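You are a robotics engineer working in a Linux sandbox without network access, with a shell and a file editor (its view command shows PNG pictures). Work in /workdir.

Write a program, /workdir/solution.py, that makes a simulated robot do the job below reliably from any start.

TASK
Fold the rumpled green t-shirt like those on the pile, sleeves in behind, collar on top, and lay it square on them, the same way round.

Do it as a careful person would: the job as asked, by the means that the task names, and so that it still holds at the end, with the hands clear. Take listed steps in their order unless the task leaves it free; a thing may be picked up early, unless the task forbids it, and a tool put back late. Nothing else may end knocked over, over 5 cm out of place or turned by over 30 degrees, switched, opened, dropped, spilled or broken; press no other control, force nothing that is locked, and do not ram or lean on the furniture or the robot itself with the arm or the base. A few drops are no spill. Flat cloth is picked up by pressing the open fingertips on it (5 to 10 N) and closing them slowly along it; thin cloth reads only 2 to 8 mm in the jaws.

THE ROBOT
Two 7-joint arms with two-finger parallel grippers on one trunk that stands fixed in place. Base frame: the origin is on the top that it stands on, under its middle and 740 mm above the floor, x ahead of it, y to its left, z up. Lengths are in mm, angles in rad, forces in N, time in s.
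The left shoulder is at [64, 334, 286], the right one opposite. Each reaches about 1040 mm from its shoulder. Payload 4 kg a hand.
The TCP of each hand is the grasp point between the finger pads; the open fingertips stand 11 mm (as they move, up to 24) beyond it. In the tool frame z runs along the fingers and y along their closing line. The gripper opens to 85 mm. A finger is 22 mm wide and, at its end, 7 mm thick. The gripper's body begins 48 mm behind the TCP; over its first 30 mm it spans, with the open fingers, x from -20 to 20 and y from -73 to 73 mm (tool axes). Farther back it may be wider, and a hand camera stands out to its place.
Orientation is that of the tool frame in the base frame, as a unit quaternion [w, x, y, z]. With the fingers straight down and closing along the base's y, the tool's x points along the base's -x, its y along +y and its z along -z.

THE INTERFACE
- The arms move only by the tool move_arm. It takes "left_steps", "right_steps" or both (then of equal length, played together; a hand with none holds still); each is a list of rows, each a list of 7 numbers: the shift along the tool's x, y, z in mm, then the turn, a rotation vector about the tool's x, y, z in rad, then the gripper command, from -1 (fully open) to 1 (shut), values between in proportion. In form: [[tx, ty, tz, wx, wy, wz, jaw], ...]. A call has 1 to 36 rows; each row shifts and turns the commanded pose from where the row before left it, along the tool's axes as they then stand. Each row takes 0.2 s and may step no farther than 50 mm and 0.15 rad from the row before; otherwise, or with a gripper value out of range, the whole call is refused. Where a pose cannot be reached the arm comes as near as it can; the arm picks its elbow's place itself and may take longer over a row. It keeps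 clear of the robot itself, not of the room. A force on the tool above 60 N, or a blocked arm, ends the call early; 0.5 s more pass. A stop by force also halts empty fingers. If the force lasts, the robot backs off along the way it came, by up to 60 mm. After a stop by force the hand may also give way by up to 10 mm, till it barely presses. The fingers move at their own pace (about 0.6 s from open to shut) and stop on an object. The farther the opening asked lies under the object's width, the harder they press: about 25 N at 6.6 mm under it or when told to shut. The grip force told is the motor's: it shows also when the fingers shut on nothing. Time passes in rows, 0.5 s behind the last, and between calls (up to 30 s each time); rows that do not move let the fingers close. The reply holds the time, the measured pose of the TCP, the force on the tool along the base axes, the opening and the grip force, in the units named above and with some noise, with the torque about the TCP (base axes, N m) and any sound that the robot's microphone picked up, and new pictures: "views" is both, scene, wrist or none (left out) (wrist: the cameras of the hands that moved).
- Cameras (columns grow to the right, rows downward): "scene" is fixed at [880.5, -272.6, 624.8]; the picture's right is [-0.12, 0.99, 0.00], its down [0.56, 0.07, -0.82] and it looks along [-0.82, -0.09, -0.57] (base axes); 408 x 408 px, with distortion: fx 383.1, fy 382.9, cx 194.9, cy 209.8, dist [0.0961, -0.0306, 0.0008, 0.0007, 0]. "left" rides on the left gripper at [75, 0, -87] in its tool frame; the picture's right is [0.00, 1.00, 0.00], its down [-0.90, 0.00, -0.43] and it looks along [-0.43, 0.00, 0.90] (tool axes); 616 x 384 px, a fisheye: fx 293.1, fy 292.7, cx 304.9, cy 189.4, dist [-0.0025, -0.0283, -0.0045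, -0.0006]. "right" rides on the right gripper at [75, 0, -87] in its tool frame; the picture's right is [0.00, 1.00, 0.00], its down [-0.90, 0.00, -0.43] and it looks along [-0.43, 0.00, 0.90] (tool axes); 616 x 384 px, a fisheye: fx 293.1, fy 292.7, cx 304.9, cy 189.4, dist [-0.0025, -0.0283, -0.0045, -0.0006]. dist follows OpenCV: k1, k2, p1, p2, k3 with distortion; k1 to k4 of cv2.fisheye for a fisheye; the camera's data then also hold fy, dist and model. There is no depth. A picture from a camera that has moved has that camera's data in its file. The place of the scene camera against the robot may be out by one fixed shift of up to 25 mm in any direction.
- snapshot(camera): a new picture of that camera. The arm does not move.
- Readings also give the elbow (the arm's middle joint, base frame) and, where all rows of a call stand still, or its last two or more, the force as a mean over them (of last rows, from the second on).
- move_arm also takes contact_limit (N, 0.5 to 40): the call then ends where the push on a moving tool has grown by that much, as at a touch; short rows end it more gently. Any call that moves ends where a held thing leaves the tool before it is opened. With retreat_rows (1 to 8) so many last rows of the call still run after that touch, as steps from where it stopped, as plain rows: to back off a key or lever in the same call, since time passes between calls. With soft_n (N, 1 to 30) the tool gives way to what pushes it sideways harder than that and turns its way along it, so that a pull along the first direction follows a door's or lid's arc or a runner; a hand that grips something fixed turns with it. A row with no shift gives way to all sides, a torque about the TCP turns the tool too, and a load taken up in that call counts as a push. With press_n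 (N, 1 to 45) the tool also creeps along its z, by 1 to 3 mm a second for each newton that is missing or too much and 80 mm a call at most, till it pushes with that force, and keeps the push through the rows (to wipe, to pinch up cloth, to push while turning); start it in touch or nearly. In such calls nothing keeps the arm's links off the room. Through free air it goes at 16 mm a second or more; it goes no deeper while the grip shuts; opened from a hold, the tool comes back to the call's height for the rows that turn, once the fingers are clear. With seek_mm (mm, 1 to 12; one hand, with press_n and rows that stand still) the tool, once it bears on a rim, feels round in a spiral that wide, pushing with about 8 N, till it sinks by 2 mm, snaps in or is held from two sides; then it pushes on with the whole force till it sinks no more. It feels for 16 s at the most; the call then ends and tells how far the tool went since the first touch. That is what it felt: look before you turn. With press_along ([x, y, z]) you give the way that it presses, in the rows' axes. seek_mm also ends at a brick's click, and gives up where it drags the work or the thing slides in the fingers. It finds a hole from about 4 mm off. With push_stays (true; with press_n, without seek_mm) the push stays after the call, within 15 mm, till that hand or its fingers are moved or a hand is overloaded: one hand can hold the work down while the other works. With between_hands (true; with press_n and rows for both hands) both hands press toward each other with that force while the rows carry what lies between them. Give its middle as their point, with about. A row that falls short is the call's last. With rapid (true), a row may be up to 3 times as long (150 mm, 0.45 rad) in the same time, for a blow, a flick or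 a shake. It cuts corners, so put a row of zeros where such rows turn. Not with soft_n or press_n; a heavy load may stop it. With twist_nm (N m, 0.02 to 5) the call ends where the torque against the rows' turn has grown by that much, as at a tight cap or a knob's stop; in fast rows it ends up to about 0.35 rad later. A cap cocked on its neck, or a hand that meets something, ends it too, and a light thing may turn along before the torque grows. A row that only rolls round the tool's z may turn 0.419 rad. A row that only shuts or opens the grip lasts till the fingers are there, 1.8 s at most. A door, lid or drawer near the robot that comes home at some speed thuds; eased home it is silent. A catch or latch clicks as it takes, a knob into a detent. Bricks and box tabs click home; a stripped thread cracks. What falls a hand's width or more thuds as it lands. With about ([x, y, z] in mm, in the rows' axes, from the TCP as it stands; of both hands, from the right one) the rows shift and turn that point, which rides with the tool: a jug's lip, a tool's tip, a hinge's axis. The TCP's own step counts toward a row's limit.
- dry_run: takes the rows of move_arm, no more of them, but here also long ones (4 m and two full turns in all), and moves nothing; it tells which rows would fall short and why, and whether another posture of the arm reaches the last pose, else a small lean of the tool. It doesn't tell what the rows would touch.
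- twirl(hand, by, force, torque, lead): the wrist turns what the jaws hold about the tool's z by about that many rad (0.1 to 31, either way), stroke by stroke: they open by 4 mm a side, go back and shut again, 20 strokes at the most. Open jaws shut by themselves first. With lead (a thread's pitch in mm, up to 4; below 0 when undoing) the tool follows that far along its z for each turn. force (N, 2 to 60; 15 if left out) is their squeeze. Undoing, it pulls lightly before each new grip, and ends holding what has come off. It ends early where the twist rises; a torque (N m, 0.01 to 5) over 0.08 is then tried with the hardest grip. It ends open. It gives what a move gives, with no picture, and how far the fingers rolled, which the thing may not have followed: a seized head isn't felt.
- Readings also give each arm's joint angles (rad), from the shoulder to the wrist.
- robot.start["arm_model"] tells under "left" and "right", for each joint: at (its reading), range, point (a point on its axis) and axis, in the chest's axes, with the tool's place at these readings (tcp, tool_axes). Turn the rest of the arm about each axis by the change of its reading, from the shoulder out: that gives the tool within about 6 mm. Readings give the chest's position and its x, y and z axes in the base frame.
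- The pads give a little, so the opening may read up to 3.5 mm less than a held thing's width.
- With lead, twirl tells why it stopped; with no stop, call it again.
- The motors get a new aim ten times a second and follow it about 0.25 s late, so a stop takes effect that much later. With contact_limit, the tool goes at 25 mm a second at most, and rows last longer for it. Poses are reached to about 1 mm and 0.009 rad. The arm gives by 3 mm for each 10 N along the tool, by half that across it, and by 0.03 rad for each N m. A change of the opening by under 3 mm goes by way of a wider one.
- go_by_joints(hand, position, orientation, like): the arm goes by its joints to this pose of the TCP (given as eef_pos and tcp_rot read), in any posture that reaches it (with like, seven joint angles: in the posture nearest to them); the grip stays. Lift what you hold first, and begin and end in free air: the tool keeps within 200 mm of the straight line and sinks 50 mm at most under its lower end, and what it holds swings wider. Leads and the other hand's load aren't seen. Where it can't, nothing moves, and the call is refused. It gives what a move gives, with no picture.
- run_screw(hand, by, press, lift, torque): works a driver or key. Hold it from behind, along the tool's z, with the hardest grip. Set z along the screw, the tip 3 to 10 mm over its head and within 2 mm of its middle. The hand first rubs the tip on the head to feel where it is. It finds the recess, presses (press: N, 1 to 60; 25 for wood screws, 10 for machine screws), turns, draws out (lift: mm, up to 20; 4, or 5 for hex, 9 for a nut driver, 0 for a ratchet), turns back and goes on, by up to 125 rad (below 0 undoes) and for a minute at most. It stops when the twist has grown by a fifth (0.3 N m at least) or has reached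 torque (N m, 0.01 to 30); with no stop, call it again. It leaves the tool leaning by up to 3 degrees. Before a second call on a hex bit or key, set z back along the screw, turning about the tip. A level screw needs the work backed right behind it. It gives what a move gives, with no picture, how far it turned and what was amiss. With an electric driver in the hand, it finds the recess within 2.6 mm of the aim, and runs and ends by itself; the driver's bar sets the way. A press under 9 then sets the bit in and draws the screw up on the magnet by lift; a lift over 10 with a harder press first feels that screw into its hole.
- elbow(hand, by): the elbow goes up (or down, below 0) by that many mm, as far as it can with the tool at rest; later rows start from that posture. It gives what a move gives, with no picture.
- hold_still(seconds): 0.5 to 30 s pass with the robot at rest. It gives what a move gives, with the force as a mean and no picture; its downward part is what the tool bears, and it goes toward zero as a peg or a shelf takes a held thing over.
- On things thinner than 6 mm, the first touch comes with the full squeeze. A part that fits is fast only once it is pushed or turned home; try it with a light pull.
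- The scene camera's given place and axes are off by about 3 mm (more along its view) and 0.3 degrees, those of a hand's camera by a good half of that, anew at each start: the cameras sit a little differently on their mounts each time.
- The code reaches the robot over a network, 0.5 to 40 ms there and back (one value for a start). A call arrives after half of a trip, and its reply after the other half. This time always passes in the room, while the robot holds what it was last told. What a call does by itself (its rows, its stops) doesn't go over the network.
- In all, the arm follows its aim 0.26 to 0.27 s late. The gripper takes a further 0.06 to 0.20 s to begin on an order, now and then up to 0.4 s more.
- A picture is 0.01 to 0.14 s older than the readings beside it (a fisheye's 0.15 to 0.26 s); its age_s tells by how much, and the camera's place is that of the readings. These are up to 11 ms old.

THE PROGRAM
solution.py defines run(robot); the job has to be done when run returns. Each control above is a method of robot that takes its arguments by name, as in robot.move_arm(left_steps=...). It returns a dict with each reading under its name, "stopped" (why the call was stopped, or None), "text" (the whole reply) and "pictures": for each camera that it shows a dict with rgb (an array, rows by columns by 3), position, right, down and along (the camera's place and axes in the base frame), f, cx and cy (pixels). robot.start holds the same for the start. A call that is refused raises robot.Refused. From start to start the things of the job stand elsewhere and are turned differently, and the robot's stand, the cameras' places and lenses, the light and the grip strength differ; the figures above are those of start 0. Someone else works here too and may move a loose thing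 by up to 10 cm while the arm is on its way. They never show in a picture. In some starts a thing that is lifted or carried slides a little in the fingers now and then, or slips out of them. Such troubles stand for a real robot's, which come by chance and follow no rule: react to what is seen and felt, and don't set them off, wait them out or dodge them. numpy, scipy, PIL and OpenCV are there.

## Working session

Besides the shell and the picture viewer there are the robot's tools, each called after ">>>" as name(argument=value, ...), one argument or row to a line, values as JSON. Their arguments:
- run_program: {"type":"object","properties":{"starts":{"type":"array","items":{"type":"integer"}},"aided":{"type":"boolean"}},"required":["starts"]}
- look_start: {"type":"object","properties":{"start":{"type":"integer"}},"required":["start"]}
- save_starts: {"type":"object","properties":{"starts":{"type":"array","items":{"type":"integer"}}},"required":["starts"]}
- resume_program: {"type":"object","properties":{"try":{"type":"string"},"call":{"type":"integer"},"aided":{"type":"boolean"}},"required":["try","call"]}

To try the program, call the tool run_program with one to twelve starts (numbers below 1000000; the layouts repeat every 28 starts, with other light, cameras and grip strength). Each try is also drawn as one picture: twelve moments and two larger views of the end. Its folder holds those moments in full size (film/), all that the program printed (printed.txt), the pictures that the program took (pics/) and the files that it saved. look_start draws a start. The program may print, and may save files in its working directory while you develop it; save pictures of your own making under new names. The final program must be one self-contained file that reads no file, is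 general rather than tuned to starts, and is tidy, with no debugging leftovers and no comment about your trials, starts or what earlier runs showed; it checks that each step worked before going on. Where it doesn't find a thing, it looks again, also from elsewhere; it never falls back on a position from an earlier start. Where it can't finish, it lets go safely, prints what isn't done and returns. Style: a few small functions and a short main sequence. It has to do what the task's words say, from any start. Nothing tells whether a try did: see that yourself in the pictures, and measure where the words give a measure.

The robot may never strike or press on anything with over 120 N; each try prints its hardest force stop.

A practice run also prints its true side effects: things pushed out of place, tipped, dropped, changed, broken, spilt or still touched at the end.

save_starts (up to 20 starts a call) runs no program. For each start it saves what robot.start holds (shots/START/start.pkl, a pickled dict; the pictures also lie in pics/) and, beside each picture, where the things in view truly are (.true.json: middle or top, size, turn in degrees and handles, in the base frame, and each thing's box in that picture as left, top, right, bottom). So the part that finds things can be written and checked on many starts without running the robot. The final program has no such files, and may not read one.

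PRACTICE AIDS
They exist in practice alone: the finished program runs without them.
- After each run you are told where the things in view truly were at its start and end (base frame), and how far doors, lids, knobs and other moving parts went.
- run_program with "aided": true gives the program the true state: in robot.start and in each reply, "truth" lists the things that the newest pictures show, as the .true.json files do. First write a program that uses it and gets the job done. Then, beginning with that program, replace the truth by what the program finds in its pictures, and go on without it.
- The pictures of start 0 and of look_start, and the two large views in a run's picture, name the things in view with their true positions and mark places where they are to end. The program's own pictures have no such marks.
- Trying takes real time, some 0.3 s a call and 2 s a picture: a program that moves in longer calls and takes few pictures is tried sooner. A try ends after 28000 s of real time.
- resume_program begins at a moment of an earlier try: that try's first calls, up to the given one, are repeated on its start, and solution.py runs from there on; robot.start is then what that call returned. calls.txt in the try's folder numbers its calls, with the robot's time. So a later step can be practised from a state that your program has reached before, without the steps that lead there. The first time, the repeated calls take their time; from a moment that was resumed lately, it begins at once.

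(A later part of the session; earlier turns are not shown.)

```bash
cd /workdir; cat dev/e11.py; cat dev/fake.py; cat dev/z1.py dev/mont.py
```

```text
def quat(rot):
    return np.roll(Rotation.from_matrix(rot).as_quat(), 1).tolist()

def look(A, y):
    R = leaned(down(), X, 0.12)
    A.go({"left": ((430, y + 150, 400), R, 85), "right": ((450, y - 150, 400), R, 85)}, hold=1, views="wrist")
    return View([A.state["pictures"][h] for h in HANDS])

def pinch(A, spots, z=6):
    """spots: hand -> (end point, outward direction, camera heading, opening, scoop?)"""
    start = {h: p + d * w / 2 * s for h, (p, d, c, w, s) in spots.items()}
    A.go({h: (at(start[h], 60), leaned(down(c), d, 0.1 * s), w) for h, (p, d, c, w, s) in spots.items()}, {h: (at(start[h], z),) for h in spots})
    A.go({**{h: (None,) for h in spots}, "rows": 4}, {**{h: (A.pos(h) + at(p - start[h], 0), None, 0) for h, (p, *_) in spots.items()}, "rows": 8}, hold=1, press_n=7, views="wrist")

def local(points, pose):
    along = heading(pose[2])
    return (np.asarray(points, float) - pose[:2]) @ np.array([along, (-along[1], along[0])]).T

def ends(patch, pose, u):
    pts = local(GRID[patch], pose)
    v = pts[np.abs(pts[:, 1] - u) < 6, 0]
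    return v.min(), v.max()

def sides(patch, pose, v):
    pts = local(GRID[patch], pose)
    u = pts[np.abs(pts[:, 0] - v) < 6, 1]
    return u.min(), u.max()

def shirt(v):
    return [p for p in v.patches() if GRID[p].mean(0)[1] < -50][0]

def run(robot):
    A = Arms(_Spy(robot)); front = 487; yc = -300; xc = 285
    v = View([A.picture(h) for h in HANDS]); p = shirt(v); pose, cost = fit_outline(p); print(pose, cost)
    pile = (np.array([257., 152.]), heading(np.radians(191)))
    A.state = A.robot.go_by_joints(hand="right", position=[450, -450, 350], orientation=quat(down()), like=[0.3, 0.3, 0, 1.4, 0, 1.4, -0.3])
    along = heading(pose[2]); across = heading(pose[2] + np.pi / 2)
    uh = sides(p, pose, 40)[1] - 80; us = 84
    M = {"left": np.array([ends(p, pose, uh)[0] + 36, uh]), "right": np.array([ends(p, pose, us)[1] - 15, us])}
    P = {h: placed(M[h], pose) for h in HANDS}
    show(v, "a", lines=[placed(OUTLINE, pose)], marks=P.values())
    pinch(A, {"left": (P["left"], -along, pose[2] + np.pi / 2, 44, 1), "right": (P["right"], across, pose[2], 40, 0)})
    R = {"left": leaned(down(0), Y, 0.4), "right": down(-np.pi / 2)}
    span = np.linalg.norm(P["left"] - P["right"]) + 4
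    Yh = {"left": yc - 10 + span / 2, "right": yc - 10 - span / 2}
    def both(x, z, lean=0):
        return {h: ((x, Yh[h], z), leaned(R[h], X, lean)) for h in HANDS}
    A.go({h: (A.pos(h) + (20, 0, 100),) for h in HANDS}, both(front - 10, 360), both(front + 40, 360), views="scene")
    A.go(both(front + 40, 200), both(350, 70), both(xc - 94 + 16, 12), views="scene")
    A.go({h: (None, None, 24) for h in HANDS}, hold=1)
    A.go(both(xc - 94 - 14, 18), both(xc - 94 + 10, 80), both(380, 150))
    v = look(A, yc); p = shirt(v)
    out = OUTLINE.copy(); out[:, 1] = np.maximum(out[:, 1], -76 - out[:, 0] * 18 / 420)
    pose, cost = fit_outline(p, out); print(pose, cost)
    along = heading(pose[2]); across = heading(pose[2] + np.pi / 2)
    vs = np.arange(40, 380, 20.); near = np.polyfit(vs, [sides(p, pose, x)[0] for x in vs], 1); print(near)
    line = placed([(0, np.polyval(near, 0) + 154), (420, np.polyval(near, 420) + 192)], pose)
    uh = sides(p, pose, 40)[1]; hem = np.array([ends(p, pose, uh - 20)[0] + 16, uh - 26])
    world = rim(p, 2.0); pts = local(world, pose)
    ok = (world[:, 0] < front - 22) & (pts[:, 0] > 320) & (pts[:, 1] < 222); sleeve = pts[ok][np.argmax(pts[ok][:, 1])] + (-18, 0)
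    P = {"left": placed(hem, pose), "right": placed(sleeve, pose)}
    show(v, "b", lines=[placed(out, pose), line], marks=P.values())
    pinch(A, {"left": (P["left"], across, pose[2], 34, 1), "right": (P["right"], across, pose[2], 36, 0)})
    P["right"] = P["right"] - 16 * across
    n = heading(angle_of(line[1] - line[0]) + np.pi / 2); r = {h: (P[h] - line[0]) @ n for h in HANDS}; print(r)
    def arc(a):
        return {h: (at(P[h] - n * r[h] * (1 - np.cos(a)), 12 + 0.8 * r[h] * np.sin(a)), leaned(down(pose[2]), -n, 0.1 * a)) for h in HANDS}
    A.go(*[{**arc(a), "step": 30} for a in (0.6, 1.1, 1.6, 2.1, 2.6, np.pi)], views="scene")
    A.go({h: (None, None, 24) for h in HANDS}, hold=1)
    A.go({h: (A.pos(h) + (-35, 0, 6),) for h in HANDS}, {h: (A.pos(h) + (-15, 0, 80),) for h in HANDS}, both(380, 150))
    v = look(A, yc); p = shirt(v)
    out = OUTLINE.copy(); w = 76 + out[:, 0] * 18 / 420; out[:, 1] = np.clip(out[:, 1], -w, w)
    pose, cost = fit_outline(p, out); print(pose, cost)
    if pose[2] > 0: pose = np.r_[placed([425, 0], pose), pose[2] - np.pi]
    along = heading(pose[2]); u0 = np.mean(sides(p, pose, 40)); u1 = np.mean(sides(p, pose, 360)); a = ends(p, pose, u0)[0]; b = local(GRID[p], pose)[:, 0].max()
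    h = "right"; p0 = placed([a + 36, u0], pose); p1 = placed([b - 14 - 36, u1], pose)
    show(v, "c", lines=[placed(out, pose)], marks=[p0, p1])
    A.go({"left": ((400, 150, 400),)})
    pinch(A, {h: (p0, -along, 0, 44, 1)})
    def hem(f, z, lean, outw): return {h: (at(p0 + f * (p1 - p0), z), leaned(leaned(down(0), along, lean), X, outw)), "step": 35}
    A.go(hem(0.12, 70, 0, 0.1), hem(0.4, 130, 0.1, 0.2), views="scene")
    A.go(hem(0.75, 110, 0.3, 0.2), views="scene")
    A.go(hem(1, 26, 0.5, 0.1), views="scene")
    A.go({h: (None, None, 24)}, hold=1)
    A.go(hem(1.12, 30, 0.5, 0.1), hem(1.12, 100, 0.3, 0.2))
    v = look(A, yc); p = shirt(v); show(v, "d")
    u1 = np.mean(sides(p, pose, 360)); a, b = ends(p, pose, u1); print(a, b)
    p0 = placed([b - 44, u1], pose)
    A.go({"left": ((400, 450, 400),)})
    pinch(A, {h: (p0, along, 0, 54, 1)}, 14)
    A.go({h: (at(p0 - 50 * along + (20, 0), 110), leaned(down(0), X, 0.1)), "step": 35}, {h: (at(p0 - 150 * along + (120, 0), 270), down(0)), "step": 35}, views="scene")
    out = -pile[1]; R = down(angle_of(out) + np.pi / 2)
    def over(s, z, lean): return {h: (at(pile[0] + s * out, z), leaned(R, out, lean)), "step": 30}
    A.go({h: ((430, -150, 280), R)}, views="scene")
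    A.go({**over(130, 280, 0), "step": 40}, hold=1, views="both")
    A.go(over(125, 215, 0.1), over(30, 140, 0.2), over(-68, 66, 0.3), views="both")
    A.go({h: (None, None, 30)}, hold=1)
    A.go(over(-115, 70, 0.3), over(-100, 150, 0.3))
    A.go({"left": ((400, 300, 400), down(), 85), "right": ((440, -50, 400), down(), 85)}, hold=1, views="both")
    show(View([A.state["pictures"]["left"]], 55), "e")
import sys, glob, numpy as np
sys.path.insert(0,'/workdir/dev')
from kin import ARM, Rot
from geo import load
H=('left','right')
def ik(A,p,R,q,w=300.,lam=2e-3,W=np.ones(7),bias=0.0):
    q=np.array(q,float)
    for _ in range(30):
        x,X,P,Z=A.fk(q)
        e=np.r_[(p-x)/w,Rot.from_matrix(R@X.T).as_rotvec()]
        if np.abs(e).max()<1e-3: break
        J=np.vstack([np.cross(Z,x-P).T/w,Z.T]); free=np.ones(7)
        for k in range(3):
            Jf=J*free*W
            dq=free*W*(Jf.T@np.linalg.solve(Jf@Jf.T+lam*np.eye(6),e))
            hit=((q+dq<A.rng[:,0])&(q<=A.rng[:,0]+1e-6))|((q+dq>A.rng[:,1])&(q>=A.rng[:,1]-1e-6))
            if not (hit&(free>0)).any(): break
            free=free*~hit
        dq*=min(1,0.2/max(np.abs(dq).max(),1e-9)); q=np.clip(q+dq,A.rng[:,0],A.rng[:,1])
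    x,X=A.fk(q)[:2]
    return q,np.linalg.norm(p-x),Rot.from_matrix(R@X.T).magnitude()
class Fake:
    class Refused(Exception): pass
    def __init__(s,q,pics=None,**kw):
        s.q={h:np.array(q[h],float) for h in H}; s.w={h:85. for h in H}; s.clock=0; s.kw=kw; s.trace=[]
        s.pics={c:sorted(glob.glob(f'{pics}/*_{c}.png'))[1:] for c in H+('scene',)} if pics else None
        s.start=s.reply()
    def pic(s,c): return load(s.pics[c].pop(0)[:-4]) if s.pics and s.pics[c] else None
    def reply(s,cams=(),text=''):
        d=dict(clock=s.clock,stopped=None,text=text,pictures={c:s.pic(c) for c in cams})
        for h in H:
            x,X,P,Z=ARM[h].fk(s.q[h])
            d.update({h+'_eef_pos':x,h+'_tcp_rot':np.roll(Rot.from_matrix(X).as_quat(),1),h+'_gripper_width':max(s.w[h],3),h+'_ft_force':np.zeros(3),h+'_joint angles':s.q[h].copy(),h+'_elbow':P[3]})
        return d
    def snapshot(s,camera): return s.reply([camera])
    def go_by_joints(s,hand,position,orientation,like):
        s.q[hand]=ik(ARM[hand],np.array(position,float),Rot.from_quat(np.roll(orientation,-1)).as_matrix(),like)[0]; s.clock+=4
        return s.reply()
    def move_arm(s,left_steps=None,right_steps=None,views=None,**opt):
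        rows={h:r for h,r in zip(H,(left_steps,right_steps)) if r}; cmd={h:ARM[h].fk(s.q[h])[:2] for h in rows}; text=''
        n=len(next(iter(rows.values()))); assert 1<=n<=36
        for i in range(n):
            for h in rows:
                r=np.array(rows[h][i]); p,R=cmd[h]
                assert np.linalg.norm(r[:3])<=50 and np.linalg.norm(r[3:6])<=0.15 and abs(r[6])<=1+1e-9, r
                for f in (0.5,1):
                    c=(p+R@r[:3]*f,R@Rot.from_rotvec(r[3:6]*f).as_matrix()); s.q[h],e,a=ik(ARM[h],*c,s.q[h],**s.kw)
                cmd[h]=c; s.w[h]=(1-r[6])*42.5
                if e>8 or a>0.06: text+=f'{h} out of reach row {i} {e:.0f} {a:.2f}\n'
            s.trace.append({h:s.q[h].copy() for h in H}); s.clock+=0.2
            if text: break
        s.clock+=0.5
        return s.reply({'wrist':list(rows),'both':list(rows)+['scene'],'scene':['scene']}.get(views,()),text)
if __name__=='__main__':
    import os,re,runpy
    for run in sys.argv[1:]:
        d=os.path.abspath(run); os.makedirs('/tmp/fk',exist_ok=True); os.chdir('/tmp/fk')
        g=runpy.run_path(d+'/solution.py'); Rd=g['down']()
        q={'left':ik(ARM['left'],np.array([370,-102,440]),Rd,[0.9,0.6,-0.2,0.7,0.1,1.9,-1.])[0],'right':ik(ARM['right'],np.array([370,-400,447]),Rd,[0.5,0,0.7,1.4,0,1.7,0.2])[0]}
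        g['run'](Fake(q,d+'/pics'))
        for a,b in zip([l for l in open(d+'/moves.txt') if l[0]!=' '],[l for l in open('moves.txt') if l[0]!=' ']):
            print(a.split()[0],' | '.join(x+' / '+y for x,y in zip(re.findall(r'q\[(.*?)\]',a),re.findall(r'q\[(.*?)\]',b))))
        os.chdir('/workdir')
import sys; sys.path.insert(0,'dev')
from geo import *
# usage: z1.py x0 x1 y0 y1 z res cols paths...
x0,x1,y0,y1,z,res,cols=map(float,sys.argv[1:8]); cols=int(cols)
ims=[ortho(load(p),z,x=(x0,x1),y=(y0,y1),res=res) for p in sys.argv[8:]]
while len(ims)%cols: ims.append(0*ims[0])
cv2.imwrite('/tmp/a.png',np.vstack([np.hstack(ims[i:i+cols]) for i in range(0,len(ims),cols)])[...,::-1])
import sys, cv2, numpy as np
# usage: mont.py out cols scale files...
out,cols,scale=sys.argv[1],int(sys.argv[2]),float(sys.argv[3])
ims=[]
for f in sys.argv[4:]:
    im=cv2.imread(f)
    if im is None: continue
    im=cv2.resize(im,None,fx=scale,fy=scale,interpolation=cv2.INTER_CUBIC if scale>1 else cv2.INTER_AREA)
    p=f.split('/'); lab=(p[1] if p[0]=='runs' else '')+' '+p[-1][:-4]
    cv2.putText(im,lab,(3,14),0,0.45,(0,0,0),3);cv2.putText(im,lab,(3,14),0,0.45,(0,255,255),1)
    ims.append(im)
H=max(i.shape[0] for i in ims);W=max(i.shape[1] for i in ims)
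rows=(len(ims)+cols-1)//cols
M=np.zeros((rows*H,cols*W,3),np.uint8)
for k,im in enumerate(ims):
    r,c=divmod(k,cols); M[r*H:r*H+im.shape[0],c*W:c*W+im.shape[1]]=im
cv2.imwrite(out,M)
```

```bash
cd /workdir; ls runs/019_start0 runs/019_start0/pics; cat runs/019_start0/printed.txt | head -50; cat runs/019_start0/moves.txt | cut -c1-260; nproc
```

```text
runs/019_start0:
calls.txt
film
film.png
moves.txt
pics
printed.txt
solution.py
view01.pkl
view01_a.png
view02.pkl
view02_b.png
view03.pkl
view03_c.png
view04.pkl
view04_d.png
view05.pkl
view05_e.png

runs/019_start0/pics:
046_left.json
046_left.png
046_right.json
046_right.png
047_left.json
047_left.png
048_right.json
048_right.png
052_left.json
052_left.png
052_right.json
052_right.png
054_scene.json
054_scene.png
055_scene.json
055_scene.png
058_left.json
058_left.png
058_right.json
058_right.png
061_left.json
061_left.png
061_right.json
061_right.png
063_scene.json
063_scene.png
066_left.json
066_left.png
066_right.json
066_right.png
070_right.json
070_right.png
072_scene.json
072_scene.png
073_scene.json
073_scene.png
074_scene.json
074_scene.png
077_left.json
077_left.png
077_right.json
077_right.png
081_right.json
081_right.png
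082_scene.json
082_scene.png
083_scene.json
083_scene.png
084_right.json
084_right.png
084_scene.json
084_scene.png
085_right.json
085_right.png
085_scene.json
085_scene.png
088_left.json
088_left.png
088_right.json
088_right.png
088_scene.json
088_scene.png
[294.8 -71.6  -1.6] 5.844731863113293
[244.3 -94.9  -1.4] 6.589953447774644
[ -0.1 -61.3]
{'left': np.float64(27.379433753437098), 'right': np.float64(71.50776385828678)}
[262.1 -96.   -1.5] 4.929836908006007
208.537505550025 428.97862145027415
3 go_by 0 rt3 t109.2  r [ 450 -451  350] w85.0 F[ 0.5 -0.2  0.2] q[-0.3  0.2  0.   1.5 -0.   1.5  0.3] e[ 150 -364  697]
4 move_ 13 rt5 t112.5  l [367 -84  34] w44.1 F[-0.5  0.6 -0.4] q[ 0.8  0.8 -0.2  1.7  0.1  0.6 -1. ] e[277 126 586] r [ 363 -478   30] w40.1 F[-1.   0.4 -0.2] q[-0.3  0.6  0.2  2.2 -0.3  0.4 -0.8] e[ 286 -409  635]
5 move_ 13 rt27 t115.7  l [ 367 -107   26] w3.0 F[-1.   0.8  7.2] q[ 0.8  0.8 -0.2  1.6  0.1  0.6 -1. ] e[279 111 569] r [ 364 -478   27] w4.8 F[-1.5 -0.4  7.7] q[-0.3  0.6  0.2  2.2 -0.3  0.3 -0.8] e[ 286 -412  633]
6 move_ 11 rt24 t118.5  l [ 531 -118  375] w3.0 F[ 0.2  0.1 -0.6] q[ 0.5  0.7 -0.3  0.7 -0.1  1.5 -0.7] e[302 204 608] r [ 529 -496  381] w4.3 F[ 0.5 -0.6 -0.8] q[-0.1  0.5  0.4  1.  -0.2  1.7 -1.1] e[ 247 -360  662]
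7 move_ 13 rt21 t121.7  l [ 205 -116   35] w3.0 F[ 0.1 -0.4  0.1] q[ 0.9  0.7 -0.3  2.2 -0.3 -0.1 -0.9] e[220 118 613] r [ 210 -495   34] w4.3 F[0.5 0.2 0.5] q[-0.4  0.6  0.4  2.4 -0.2  0.3 -0.7] e[ 270 -416  640]
8 move_ 2 rt8 t123.0  l [ 205 -116   36] w23.4 F[-0.5  0.1  0. ] q[ 0.9  0.7 -0.3  2.2 -0.3 -0.1 -0.9] e[216 120 612] r [ 210 -496   34] w24.5 F[-0.1 -0.4  0.4] q[-0.4  0.6  0.4  2.4 -0.2  0.4 -0.7] e[ 270 -416  640]
9 move_ 8 rt8 t125.2  l [ 379 -116  173] w23.4 F[ 0.1  0.1 -0.1] q[ 0.6  0.5 -0.3  1.7 -0.2  0.6 -0.7] e[243 212 648] r [ 380 -494  173] w24.5 F[ 0.4 -0.7  0.1] q[-0.1  0.3  0.5  2.  -0.2  0.9 -0.9] e[ 189 -349  688]
10 move_ 12 rt5 t128.2  l [ 431 -145  422] w84.8 F[ 0.   0.  -0.8] q[ 0.8  0.7 -0.1  0.5 -0.   1.8 -0.9] e[252 128 602] r [ 453 -453  427] w85.2 F[ 0.  -0.1  0.3] q[-0.2  0.3  0.2  1.1 -0.   1.8  0.3] e[ 191 -359  682]
11 move_ 12 rt4 t132.3  l [386 -94  30] w33.9 F[-1.  -0.9 -0.2] q[ 0.7  0.9 -0.4  1.4  0.3  0.9  0.4] e[333 130 542] r [ 459 -430   28] w35.7 F[ 0.  -0.5  0.7] q[-0.   0.7  0.3  2.  -0.4  0.5 -0.8] e[ 325 -347  611]
12 move_ 13 rt20 t135.5  l [370 -97  26] w2.8 F[2.3 0.1 7.7] q[ 0.7  0.9 -0.4  1.5  0.3  0.8  0.3] e[322 126 548] r [ 459 -430   26] w3.7 F[-1.4  1.1  7.6] q[-0.   0.7  0.3  2.  -0.4  0.5 -0.8] e[ 329 -348  612]
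13 move_ 12 rt19 t138.5  l [ 302 -102   32] w2.3 F[-0.3 -0.6  1.6] q[ 1.2  0.8 -0.   1.8  0.6  0.6 -0.3] e[164  54 587] r [ 303 -450   33] w2.6 F[0.6 0.7 1.7] q[-0.4  0.5  0.1  2.4 -0.5  0.2 -0.5] e[ 252 -414  652]
14 move_ 2 rt8 t139.7  l [ 302 -102   31] w23.7 F[0.3 0.7 0. ] q[ 1.2  0.8 -0.   1.8  0.6  0.6 -0.3] e[164  54 587] r [ 303 -450   33] w24.7 F[-1.5  0.4  0.5] q[-0.4  0.5  0.1  2.4 -0.5  0.2 -0.5] e[ 252 -414  652]
15 move_ 14 rt8 t143.4  l [ 378 -115  174] w23.7 F[0.6 0.3 0.5] q[ 0.7  0.5 -0.2  1.7 -0.3  0.6 -0.6] e[228 204 651] r [ 381 -494  173] w24.7 F[ 0.1 -0.1  0.3] q[-0.1  0.3  0.5  2.  -0.2  0.9 -0.9] e[ 190 -349  684]
16 move_ 12 rt4 t146.4  l [ 430 -146  422] w85.4 F[ 0.4 -0.2 -0.7] q[ 0.9  0.7 -0.   0.4 -0.1  1.9 -0.9] e[245 125 603] r [ 452 -450  426] w85.5 F[ 0.7  0.2 -0.3] q[-0.1  0.3  0.2  1.1 -0.   1.8  0.3] e[ 194 -354  685]
17 move_ 7 rt1 t149.3  l [405 150 423] w85.4 F[ 0.3  0.2 -0.3] q[ 0.5  0.3  0.   1.2 -0.1  1.8 -0.4] e[164 286 689]
18 move_ 14 rt3 t152.7  r [ 262 -107   26] w43.9 F[-0.1 -0.7  0.6] q[ 0.9  0.6 -0.1  2.3  0.3  0.4 -1.2] e[ 218 -156  636]
19 move_ 13 rt19 t155.8  r [ 263 -127   28] w6.2 F[-1.   1.3  5.6] q[ 0.8  0.6 -0.   2.3  0.3  0.3 -1.1] e[ 216 -165  640]
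20 move_ 7 rt13 t157.8  r [ 274 -276  152] w5.8 F[-0.5 -1.  -0.6] q[-0.2  0.2 -0.3  2.3 -0.1  0.9 -0.1] e[ 145 -355  698]
21 move_ 4 rt10 t159.3  r [ 284 -402  131] w5.8 F[-0.1 -0.8 -1.1] q[-0.7  0.4 -0.2  2.2 -0.1  0.9  0.5] e[ 176 -430  680]
22 move_ 4 rt12 t160.8  r [ 291 -494   48] w5.8 F[ 0.5 -0.6 -0.2] q[-1.   0.7 -0.2  2.  -0.1  0.9  0.9] e[ 205 -572  598]
23 move_ 2 rt8 t162.1  r [ 291 -494   48] w23.7 F[ 0.3 -0.9 -0.2] q[-1.   0.7 -0.2  2.  -0.1  0.9  0.9] e[ 208 -569  596]
24 move_ 4 rt7 t163.5  r [ 292 -534  124] w23.7 F[ 0.2 -0.4 -0.2] q[-0.9  0.5 -0.1  1.9 -0.   1.1  0.7] e[ 191 -496  649]
25 move_ 9 rt4 t165.9  l [ 430 -150  423] w85.4 F[-0.1  0.7  0. ] q[ 0.9  0.7 -0.   0.4 -0.1  1.9 -0.9] e[250 120 595] r [ 453 -447  421] w84.9 F[-0.3 -0.2  0.2] q[-0.4  0.3 -0.2  1.1  0.1  1.8  0.2] e[ 185 -387  682]
26 move_ 14 rt3 t170.4  l [404 453 422] w85.4 F[-0.3  0.5 -0.5] q[-0.1  0.2  0.3  1.3 -0.   1.8  0.4] e[147 346 697]
27 move_ 10 rt5 t173.1  r [ 286 -512   40] w54.1 F[-0.2  0.3 -0.6] q[-0.8  0.5 -0.1  2.3 -0.   0.4  0.7] e[ 196 -495  649]
28 move_ 13 rt21 t176.2  r [ 286 -486   31] w2.4 F[-0.6 -1.7  5.4] q[-0.8  0.6 -0.1  2.3 -0.   0.3  0.7] e[ 214 -492  641]
29 move_ 11 rt19 t179.1  r [ 395 -327  291] w2.4 F[ 0.  -0.9  0. ] q[-0.1  0.1 -0.1  1.8  0.   1.2 -0. ] e[ 100 -338  705]
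30 move_ 12 rt16 t182.1  r [ 429 -152  304] w2.4 F[ 0.1  0.2 -0.1] q[ 0.1  0.3 -0.5  1.6  0.1  1.3  1.2] e[ 177 -326  691]
31 move_ 10 rt17 t184.6  r [386 176 305] w2.4 F[0.  0.1 0.4] q[ 0.8  0.8 -0.5  0.7  0.3  1.7  0.6] e[ 263 -110  583]
32 move_ 13 rt23 t187.8  r [196 138  91] w2.4 F[-0.1 -0.2 -0.4] q[ 0.8  0.9 -0.6  1.5  0.2  1.1  0.4] e[ 281 -104  564]
33 move_ 2 rt7 t189.0  r [196 138  91] w30.5 F[1.  0.2 0. ] q[ 0.8  0.9 -0.6  1.5  0.2  1.1  0.4] e[ 281 -104  564]
34 move_ 5 rt7 t190.6  r [166 136 176] w30.5 F[1.  0.2 0. ] q[ 0.8  0.7 -0.6  1.4  0.1  1.2  0.4] e[ 247 -133  607]
35 move_ 14 rt6 t194.7  l [399 302 423] w85.4 F[ 0.4 -0.3 -0.8] q[ 0.2  0.1  0.1  1.4 -0.   1.7 -0.1] e[ 85 332 704] r [441 -48 419] w85.3 F[-0.9 -0.3  0. ] q[ 0.6  0.4 -0.1  1.   0.1  1.8 -0.7] e[ 202 -245  670]
2
```

View /workdir/start0/pics/000_scene.png

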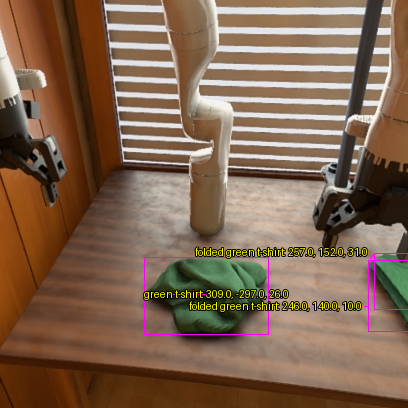

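```bash
cd /workdir; python3 dev/z1.py 130 520 -600 -20 8 0.9 3 runs/019_start0/pics/047_left runs/019_start0/pics/048_right runs/019_start0/pics/058_left runs/019_start0/pics/058_right runs/019_start0/pics/066_left runs/019_start0/pics/066_right runs/019_start0/pics/077_left runs/019_start0/pics/077_right; python3 dev/mont.py /tmp/b.png 3 1 runs/019_start0/pics/052_{left,right}.png runs/019_start0/pics/061_{left,right}.png runs/019_start0/pics/070_right.png runs/019_start0/pics/081_right.png
```

```text
(no output)
```

View /tmp/a.png

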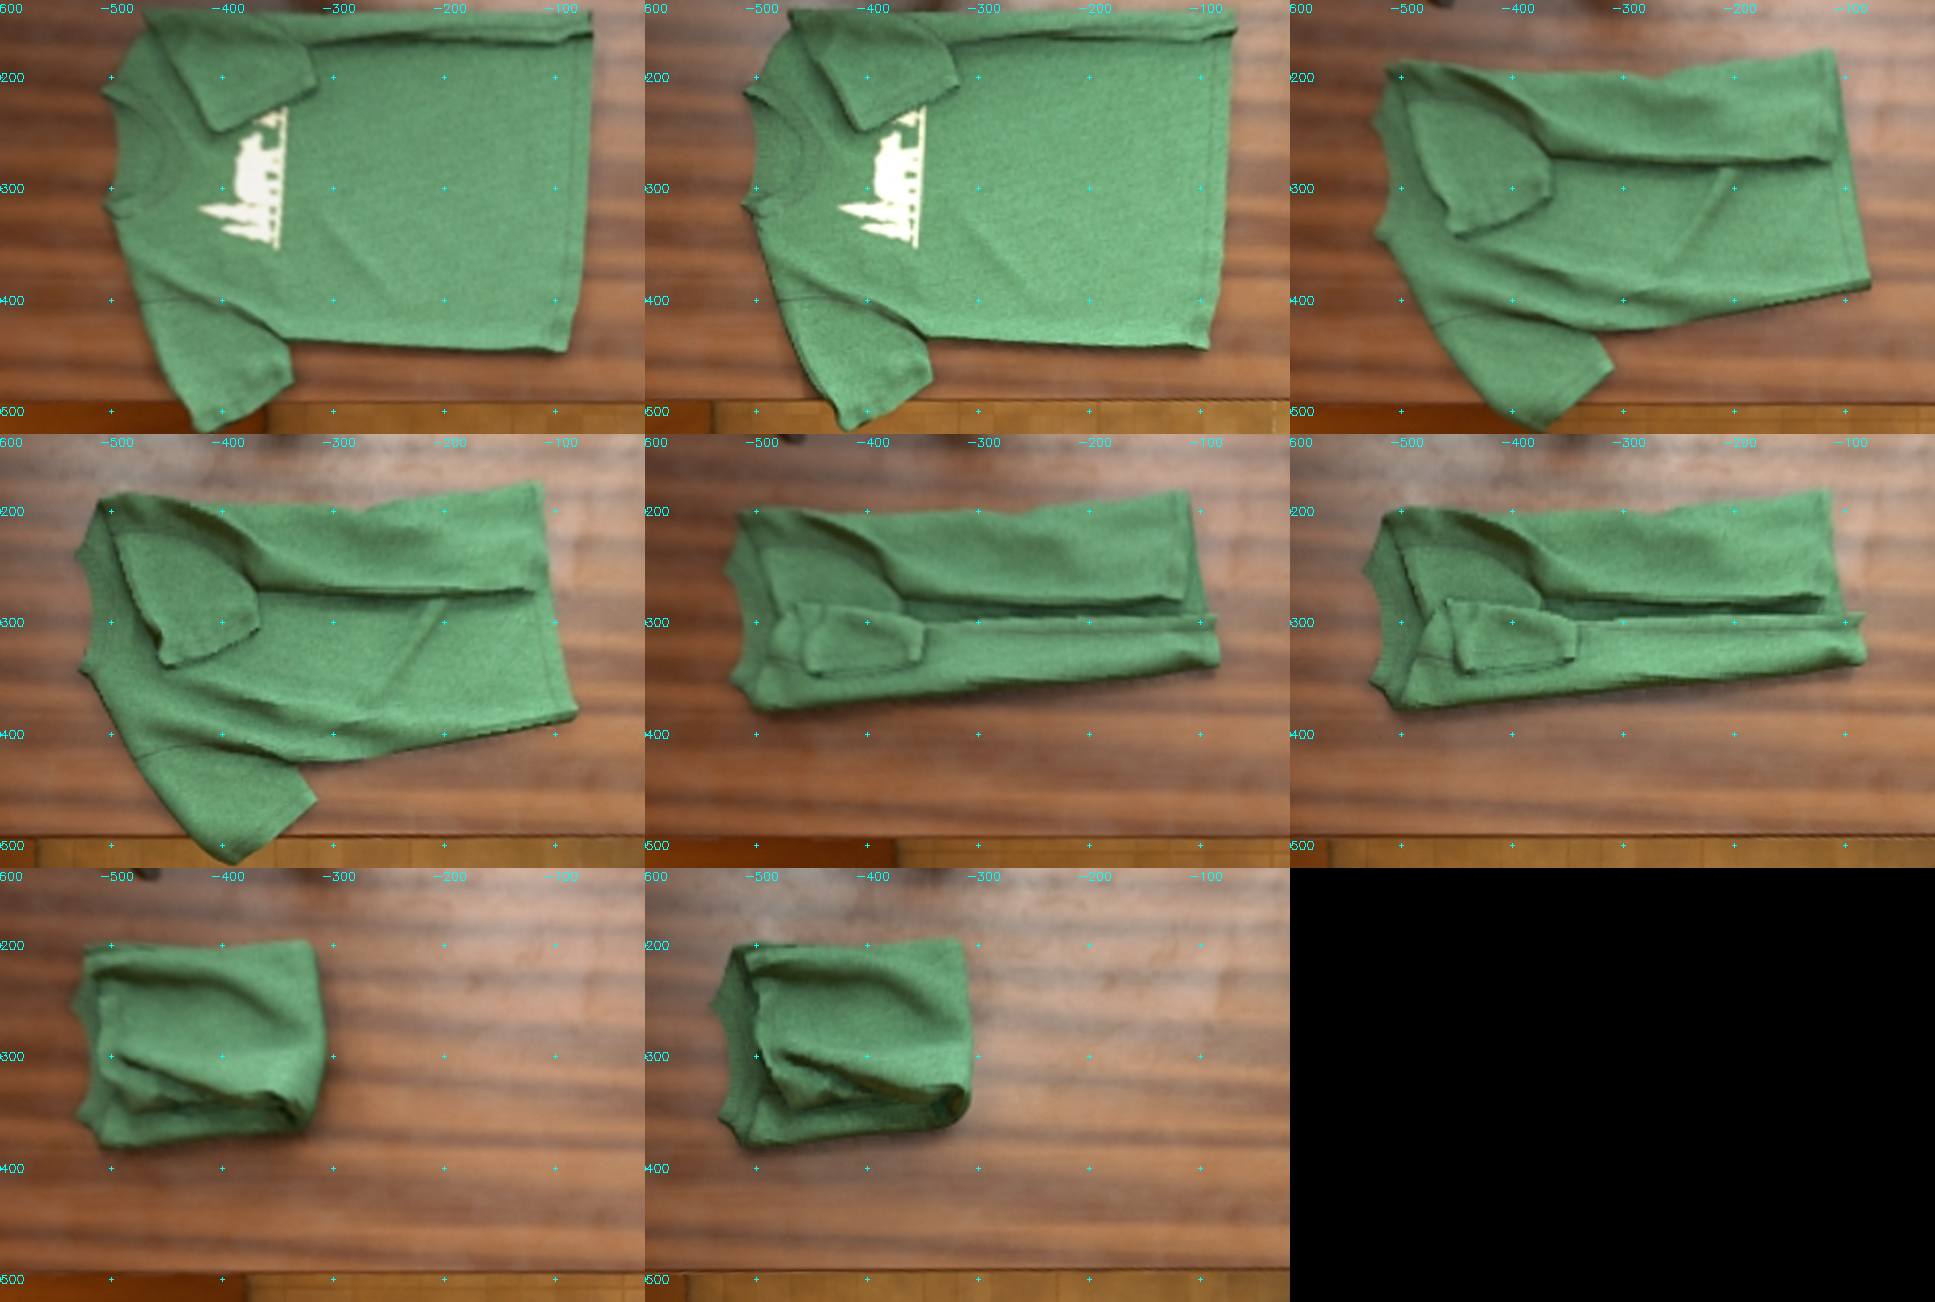

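View /tmp/b.png

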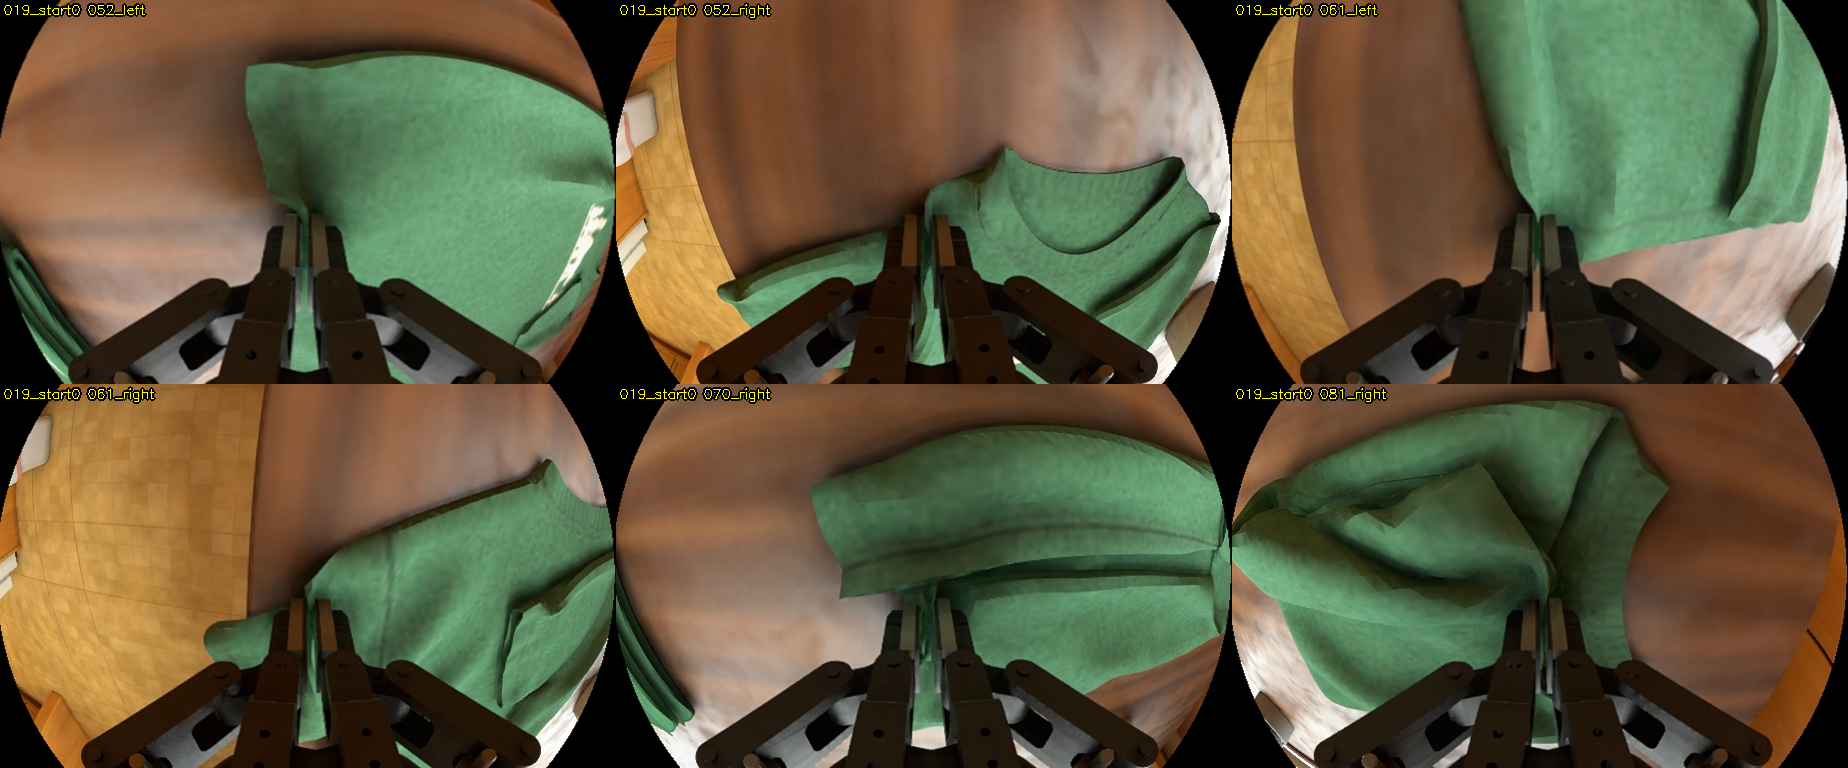

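```bash
cd /workdir; for r in 011 012 013; do echo == $r; sed -n '/^def run/,$p' runs/${r}_start0/solution.py; cat runs/${r}_start0/printed.txt | head -30; ls runs/${r}_start0 runs/${r}_start0/pics | tr '\n' ' '; done
```

```text
== 011
def run(robot):
    A = Arms(robot)
    A.joints('left', [440,0,350], down(PI), [0.7,0.3,0,1.2,0,1.7,0.3])
    A.joints('right', [340,-480,300], down(PI), [0.4,0.1,0,1.6,0,1.4,0.3])
    A.snap('left')
    pinch(A, {'left': (430,-283,PI+PI/2), 'right': (295,-505,PI-PI/2)})
    A.go({'left': ([430,-230,200],), 'right': ([330,-480,200],)},{'left': ([420,-130,450],), 'right': ([420,-400,450],)}, hold=1, views='scene')
    A.go({'left': ([420,-80,450],), 'right': ([420,-480,450],),'step':5}, contact_limit=2.5, views='scene')
    yl, yr = A.pos('left')[1]-3, A.pos('right')[1]+3
    A.go({'left': ([560,yl,380],), 'right': ([560,yr,380],)},{'left': ([540,yl,120],), 'right': ([540,yr,120],)}, {'left': ([170,yl,35],), 'right': ([170,yr,35],turn((0,1,0),0.35)@down(PI/2))}, views='scene')
    A.go({'left': (None,None,0),'right': (None,None,0),'rows':3},{'left': ([200,yl,200],), 'right': ([250,yr,200],)},{'left': ([360,-100,400],down(PI,-0.1),-1), 'right': ([360,-450,400],down(PI,-0.1),-1)}, hold=2, views='both')
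joints rt 4.1 43.4 left [439.9, -0.2, 349.5] [1.091, 0.515, 0.705, 1.126, -0.325, 1.611, -0.468] [164.3, 146.6, 651.5]
joints rt 4.6 51.0 right [340.1, -480.1, 300.4] [-0.03, 0.033, 0.485, 1.854, -0.016, 1.257, 0.524] [76.9, -336.7, 703.4]
move 16 rt 5.1 clk 55.0  l [430.7, -284.4, 25.8] w42.9 F[0.5, 0.1, 4.0] q1.2,1.4,0.9,0.5,-0.9,1.5,-2.4 r [291.7, -503.9, 26.1] w42.9 F[1.0, 0.5, 5.6] q-0.4,0.6,0.3,2.4,-0.7,0.3,-0.3
move 2 rt 47.9 clk 61.7  l [429.9, -286.5, 27.2] w4.3 F[-0.8, -0.5, 8.2] q1.2,1.4,0.9,0.5,-0.9,1.5,-2.4 r [292.0, -504.1, 28.1] w6.8 F[0.2, -0.2, 6.3] q-0.4,0.6,0.3,2.4,-0.7,0.3,-0.3
move 13 rt 25.2 clk 65.5  l [422.7, -148.0, 395.8] w4.3 F[0.0, -0.4, -0.2] q1.0,0.9,0.3,0.2,-0.3,2.1,-2.4 r [406.5, -410.5, 411.7] w6.5 F[0.3, 0.2, -0.2] q0.3,0.1,0.7,1.4,-0.1,1.6,-1.3
   ! left hand out of reach, approached as far as the arm can: row 11 (row 11: joint 6 at its end (1 is at the shoulder); short by 16.0 mm and 0.0 rad)
move 18 rt 11.0 clk 67.4 stopped in row 7 (right hand): the force on the tool changed by as much as was asked; the commanded pose now lies on the row's line, as far along as the tool got l [421.8, -130.1, 411.2] w4.3 F[0.1, -2.4, -0.3] q1.0,0.8,0.3,0.3,-0.3,2.0,-2.4 r [411.5, -429.1, 421.2] w6.5 F[-0.1, 2.0, -0.1] q0.3,0.1,0.7,1.4,-0.1,1.7,-1.2
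move 19 rt 16.0 clk 70.6  l [434.5, -129.4, 407.1] w4.3 F[0.5, -2.4, -0.2] q0.9,0.8,-0.0,0.2,0.0,2.1,-2.5 r [446.3, -427.2, 410.0] w6.5 F[0.5, 2.2, -0.2] q-0.4,0.2,-0.2,1.3,0.0,1.6,-1.4
   ! left hand out of reach, approached as far as the arm can: row 1 (row 1: joint 6 at its end (1 is at the shoulder); short by 24.0 mm and 0.0 rad)
move 24 rt 19.7 clk 77.4  l [360.7, -99.7, 399.1] w85.2 F[0.0, 0.1, 0.6] q0.9,0.5,-0.3,0.9,0.2,1.7,-1.1 r [359.9, -452.2, 403.4] w85.1 F[-0.5, 0.0, -0.2] q-0.4,-0.0,0.1,1.6,-0.0,1.5,0.4
runs/011_start0: calls.txt film film.png pics printed.txt solution.py  runs/011_start0/pics: 014_left.json 014_left.png 014_right.json 014_right.png 014_scene.json 014_scene.png 019_left.json 019_left.png 021_left.json 021_left.png 021_right.json 021_right.png 023_scene.json 023_scene.png 024_scene.json 024_scene.png 025_scene.json 025_scene.png 026_left.json 026_left.png 026_right.json 026_right.png 026_scene.json 026_scene.png == 012
def run(robot):
    A = Arms(robot)
    yl, yr = A.pos('left')[1]-4, A.pos('right')[1]+4
    L, R = down(1.5*PI), down(PI/2)
    A.go({'left': ([560,yl,450],L), 'right': ([560,yr,450],R)}, views='scene')
    A.go({'left': ([540,yl,120],L), 'right': ([540,yr,120],R)}, {'left': ([170,yl,35],L), 'right': ([170,yr,35],R)}, views='scene')
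    A.go({'left': (None,None,0),'right': (None,None,0),'rows':3},{'left': ([200,yl,200],), 'right': ([250,yr,200],)},{'left': ([360,-100,400],down(PI,-0.1),-1), 'right': ([360,-450,400],down(PI,-0.1),-1)}, hold=2, views='both')
move 4 rt 14.4 clk 69.7  l [560.7, -129.6, 450.3] w3.9 F[-0.8, -1.0, 0.0] q0.7,0.7,0.0,0.4,-0.0,1.6,-2.3 r [559.8, -427.7, 447.3] w6.8 F[0.3, 1.6, -1.0] q0.1,0.5,0.6,0.8,-0.3,1.9,-1.2
move 17 rt 40.4 clk 73.8  l [170.7, -138.0, 35.6] w3.9 F[0.3, -0.1, 0.6] q1.4,0.8,0.1,1.7,-0.1,0.7,-2.8 r [174.4, -422.6, 37.9] w6.5 F[-1.1, -0.2, 0.7] q-0.4,0.6,0.5,2.4,-0.4,0.6,-0.3
move 21 rt 63.1 clk 84.0  l [361.9, -96.7, 398.4] w85.2 F[-0.4, 0.1, 0.6] q1.0,0.5,-0.1,0.9,0.1,1.7,-1.0 r [355.9, -450.2, 400.2] w84.9 F[0.6, 0.1, -0.3] q0.1,-0.1,0.5,1.6,0.0,1.5,0.4
runs/012_start0: calls.txt film film.png pics printed.txt solution.py  runs/012_start0/pics: 026_scene.json 026_scene.png 027_scene.json 027_scene.png 028_scene.json 028_scene.png 029_left.json 029_left.png 029_right.json 029_right.png 029_scene.json 029_scene.png == 013
def run(robot):
    A = Arms(_Spy(robot))
    v = look(A, -250); p = v.patches()[0]; pose, cost = fit_outline(p); print(pose, cost)
    show(v, "a", lines=[placed(OUTLINE, pose)])
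    pinch(A, {"left": (np.array([366, -72.]), heading(0.35)), "right": (np.array([458, -424.]), heading(0))})
    both = hang(A, -270, 487)
    A.go({h: (None, None, 30) for h in HANDS}, hold=2)
    A.go(both(200, 100, 0.3))
    v = look(A, -250); p = v.patches()[0]; pose, cost = fit_outline(p); print(pose, cost)
    show(v, "b", lines=[placed(OUTLINE, pose)])
[252.6 -85.5  -1.3] 11.170971680928695
[294.1 -79.7  -1.6] 8.709022659842955
runs/013_start0: calls.txt film film.png moves.txt pics printed.txt solution.py view01.pkl view01_a.png view02.pkl view02_b.png  runs/013_start0/pics: 031_left.json 031_left.png 031_right.json 031_right.png 031_scene.json 031_scene.png 032_left.json 032_left.png 032_right.json 032_right.png 036_left.json 036_left.png 036_right.json 036_right.png 038_scene.json 038_scene.png 039_scene.json 039_scene.png 042_left.json 042_left.png 042_right.json 042_right.png 
```

```bash
cd /workdir; sed -n '/^def run/,$p' runs/009_start4/solution.py; cat dev/t1.py; cat dev/kin.py; cat dev/geo.py; python3 dev/mont.py /tmp/b.png 2 0.6 runs/011_start0/film.png runs/012_start0/film.png runs/013_start0/film.png runs/019_start0/film.png
```

```text
def run(robot):
    A = Arms(robot)
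    A.go({'left': ([400,250,400], down(1.6)), 'right': ([400,-200,400], down(1.6))},{'left': ([360,330,450], down(np.pi,-0.12)), 'right': ([360,-170,450], down(np.pi,-0.12))}, hold=2, views='wrist')
import sys,glob,json,time; sys.path.insert(0,'dev')
from geo import load
exec(open('dev/p1_motion.py').read()+open('dev/p2_vision.py').read())
I=[]
for s in range(1,28):
    d=sorted(glob.glob(f'runs/00[789]_start{s}'))[-1]
    P=[load(sorted(glob.glob(f'{d}/pics/*_{h}.png'))[-1][:-4]) for h in HANDS]
    t=time.time(); v=View(P); v2=View(P,42)
    print(s,table_edges(v),[(np.round(a).tolist(),round(np.degrees(angle_of(b))-90),round(c),round(e),int((v2.print&p).sum()*4)) for p in v2.patches() for a,b,c,e in [packet_pose(p,v2.print)]], round(time.time()-t,2))
    im=v.rgb.copy(); im[v.cloth&~ndimage.binary_erosion(v.cloth)]=(255,0,255); im[v.print]=(255,0,0); I.append(im[20:330,100:800])
cv2.imwrite('dev/v.png',cv2.resize(np.vstack([np.hstack(I[i:i+4]) for i in range(0,24,4)]),None,fx=.7,fy=.7,interpolation=cv2.INTER_AREA)[...,::-1])
import pickle, numpy as np
from scipy.spatial.transform import Rotation as Rot
from scipy.optimize import least_squares
import sys; sys.path.insert(0,'/workdir/dev')
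from base import down, turn
S=pickle.load(open('/workdir/shots/0/start.pkl','rb'))
CH=np.array([0,0,285.8])
def rod(a,t):
    K=np.array([[0,-a[2],a[1]],[a[2],0,-a[0]],[-a[1],a[0],0]])
    return np.eye(3)+np.sin(t)*K+(1-np.cos(t))*K@K
class Arm:
    def __init__(s,h):
        m=S['arm_model'][h]; s.at=np.array(m['at']); s.rng=np.array(m['range']); s.pt=np.array(m['point'])+CH
        s.ax=np.array(m['axis']); s.ax/=np.linalg.norm(s.ax,axis=1,keepdims=True); s.tcp=np.array(m['tcp'])+CH; s.R=np.array(m['tool_axes']).T
    def fk(s,q):
        R=np.eye(3); t=np.zeros(3); P=[];Z=[]
        for i in range(7):
            P.append(R@s.pt[i]+t); Z.append(R@s.ax[i])
            r=rod(s.ax[i],q[i]-s.at[i]); t=R@(s.pt[i]-r@s.pt[i])+t; R=R@r
        return R@s.tcp+t,R@s.R,np.array(P),np.array(Z)
    def ik(s,p,R,q0,it=60):
        q=np.array(q0,float)
        for _ in range(it):
            x,X,P,Z=s.fk(q)
            e=np.r_[(p-x)/300,Rot.from_matrix(R@X.T).as_rotvec()]
            if np.abs(e).max()<1e-3: break
            J=np.vstack([np.cross(Z,x-P).T/300,Z.T])
            free=np.ones(7,bool)
            for k in range(3):
                Jf=J*free
                dq=Jf.T@np.linalg.solve(Jf@Jf.T+2e-3*np.eye(6),e)
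                hit=((q+dq<s.rng[:,0])&(q<=s.rng[:,0]+1e-6))|((q+dq>s.rng[:,1])&(q>=s.rng[:,1]-1e-6))
                if not (hit&free).any(): break
                free&=~hit
            dq*=min(1,0.3/max(np.abs(dq).max(),1e-9))
            q=np.clip(q+dq,s.rng[:,0],s.rng[:,1])
        x,X,P,Z=s.fk(q)
        return q,np.linalg.norm(p-x),Rot.from_matrix(R@X.T).magnitude()
    def path(s,poses,q0=None):
        q=s.at if q0 is None else q0
        x,X=s.fk(q)[:2]; out=[]
        for p,R in poses:
            p=np.array(p,float); w=Rot.from_matrix(X.T@R).as_rotvec(); n=int(max(np.linalg.norm(p-x)/50,np.linalg.norm(w)/.15))+1; worst=0
            for f in np.arange(1,n+1)/n:
                q,e,a=s.ik(x+(p-x)*f,X@Rot.from_rotvec(w*f).as_matrix(),q); worst=max(worst,e+300*a)
            out.append((q,e,a,worst)); x,X=p,R
        return out
ARM={h:Arm(h) for h in ('left','right')}
if __name__=='__main__':
    np.set_printoptions(precision=2,suppress=True,linewidth=150)
    print(ARM['left'].fk([0.278, 0.253, -0.225, 1.433, -0.157, 1.847, 2.621])[0])
    for yaw in (0,):
      for pitch in (0,0.4,0.8,1.2,1.57):
        print('pitch',pitch)
        for z in (900,800,700,600,500,400,300,200,100,15):
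            print(z,[int(ARM['left'].path([((400,100,300),down(yaw,pitch)),((x,0,z),down(yaw,pitch))])[-1][1]) for x in range(150,900,50)])
import numpy as np, cv2, json
def load(path):
    c=json.load(open(path+'.json'))
    c={k:(np.array(v,float) if isinstance(v,list) else v) for k,v in c.items()}
    c['rgb']=cv2.imread(path+'.png')[...,::-1].copy()
    return c
def project(c,P):
    d=np.asarray(P,float)-c['position']
    x,y,z=d@c['right'],d@c['down'],d@c['along']
    k=c['dist']
    if c['model']=='fisheye':
        r=np.hypot(x,y)+1e-9; t=np.arctan2(r,z); t2=t*t
        s=t*(1+t2*(k[0]+t2*(k[1]+t2*(k[2]+t2*k[3]))))/r
        u,v=x*s,y*s; ok=t<1.17
    else:
        ok=z>1; z=np.maximum(z,1); a,b=x/z,y/z; r2=a*a+b*b; ok&=r2<1
        g=1+r2*(k[0]+r2*(k[1]+r2*k[4]))
        u=a*g+2*k[2]*a*b+k[3]*(r2+2*a*a); v=b*g+k[2]*(r2+2*b*b)+2*k[3]*a*b
    u=np.where(ok,c['f']*u+c['cx'],-9); v=np.where(ok,c['fy']*v+c['cy'],-9)
    return np.stack([u,v],-1)
def ray(c,uv):
    uv=np.asarray(uv,float).reshape(-1,1,2)
    K=np.array([[c['f'],0,c['cx']],[0,c['fy'],c['cy']],[0,0,1]])
    n=(cv2.fisheye.undistortPoints(uv,K,c['dist']) if c['model']=='fisheye' else cv2.undistortPoints(uv,K,c['dist']))[:,0]
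    d=n[:,:1]*c['right']+n[:,1:]*c['down']+c['along']
    return d/np.linalg.norm(d,axis=1,keepdims=True)
def onz(c,uv,z=0):
    d=ray(c,uv); return c['position']+d*((z-c['position'][2])/d[:,2:])
def ortho(c,z=0,x=(-250,750),y=(-900,800),res=1.0,grid=True):
    X,Y=np.meshgrid(np.arange(*x,res),np.arange(*y,res),indexing='ij')
    uv=project(c,np.stack([X,Y,0*X+z],-1)).astype(np.float32)
    im=cv2.remap(c['rgb'],uv[...,0],uv[...,1],cv2.INTER_CUBIC)
    if grid:
        for gx in range(-1000,1500,100):
            for gy in range(-1500,1500,100):
                p=(int((gy-y[0])/res),int((gx-x[0])/res))
                cv2.drawMarker(im,p,(0,255,255),cv2.MARKER_CROSS,5,1)
            cv2.putText(im,str(gx),(0,int((gx-x[0])/res)+4),0,0.4,(0,255,255),1)
        for gy in range(-1500,1500,100): cv2.putText(im,str(gy),(int((gy-y[0])/res)-12,12),0,0.4,(0,255,255),1)
    return im
```

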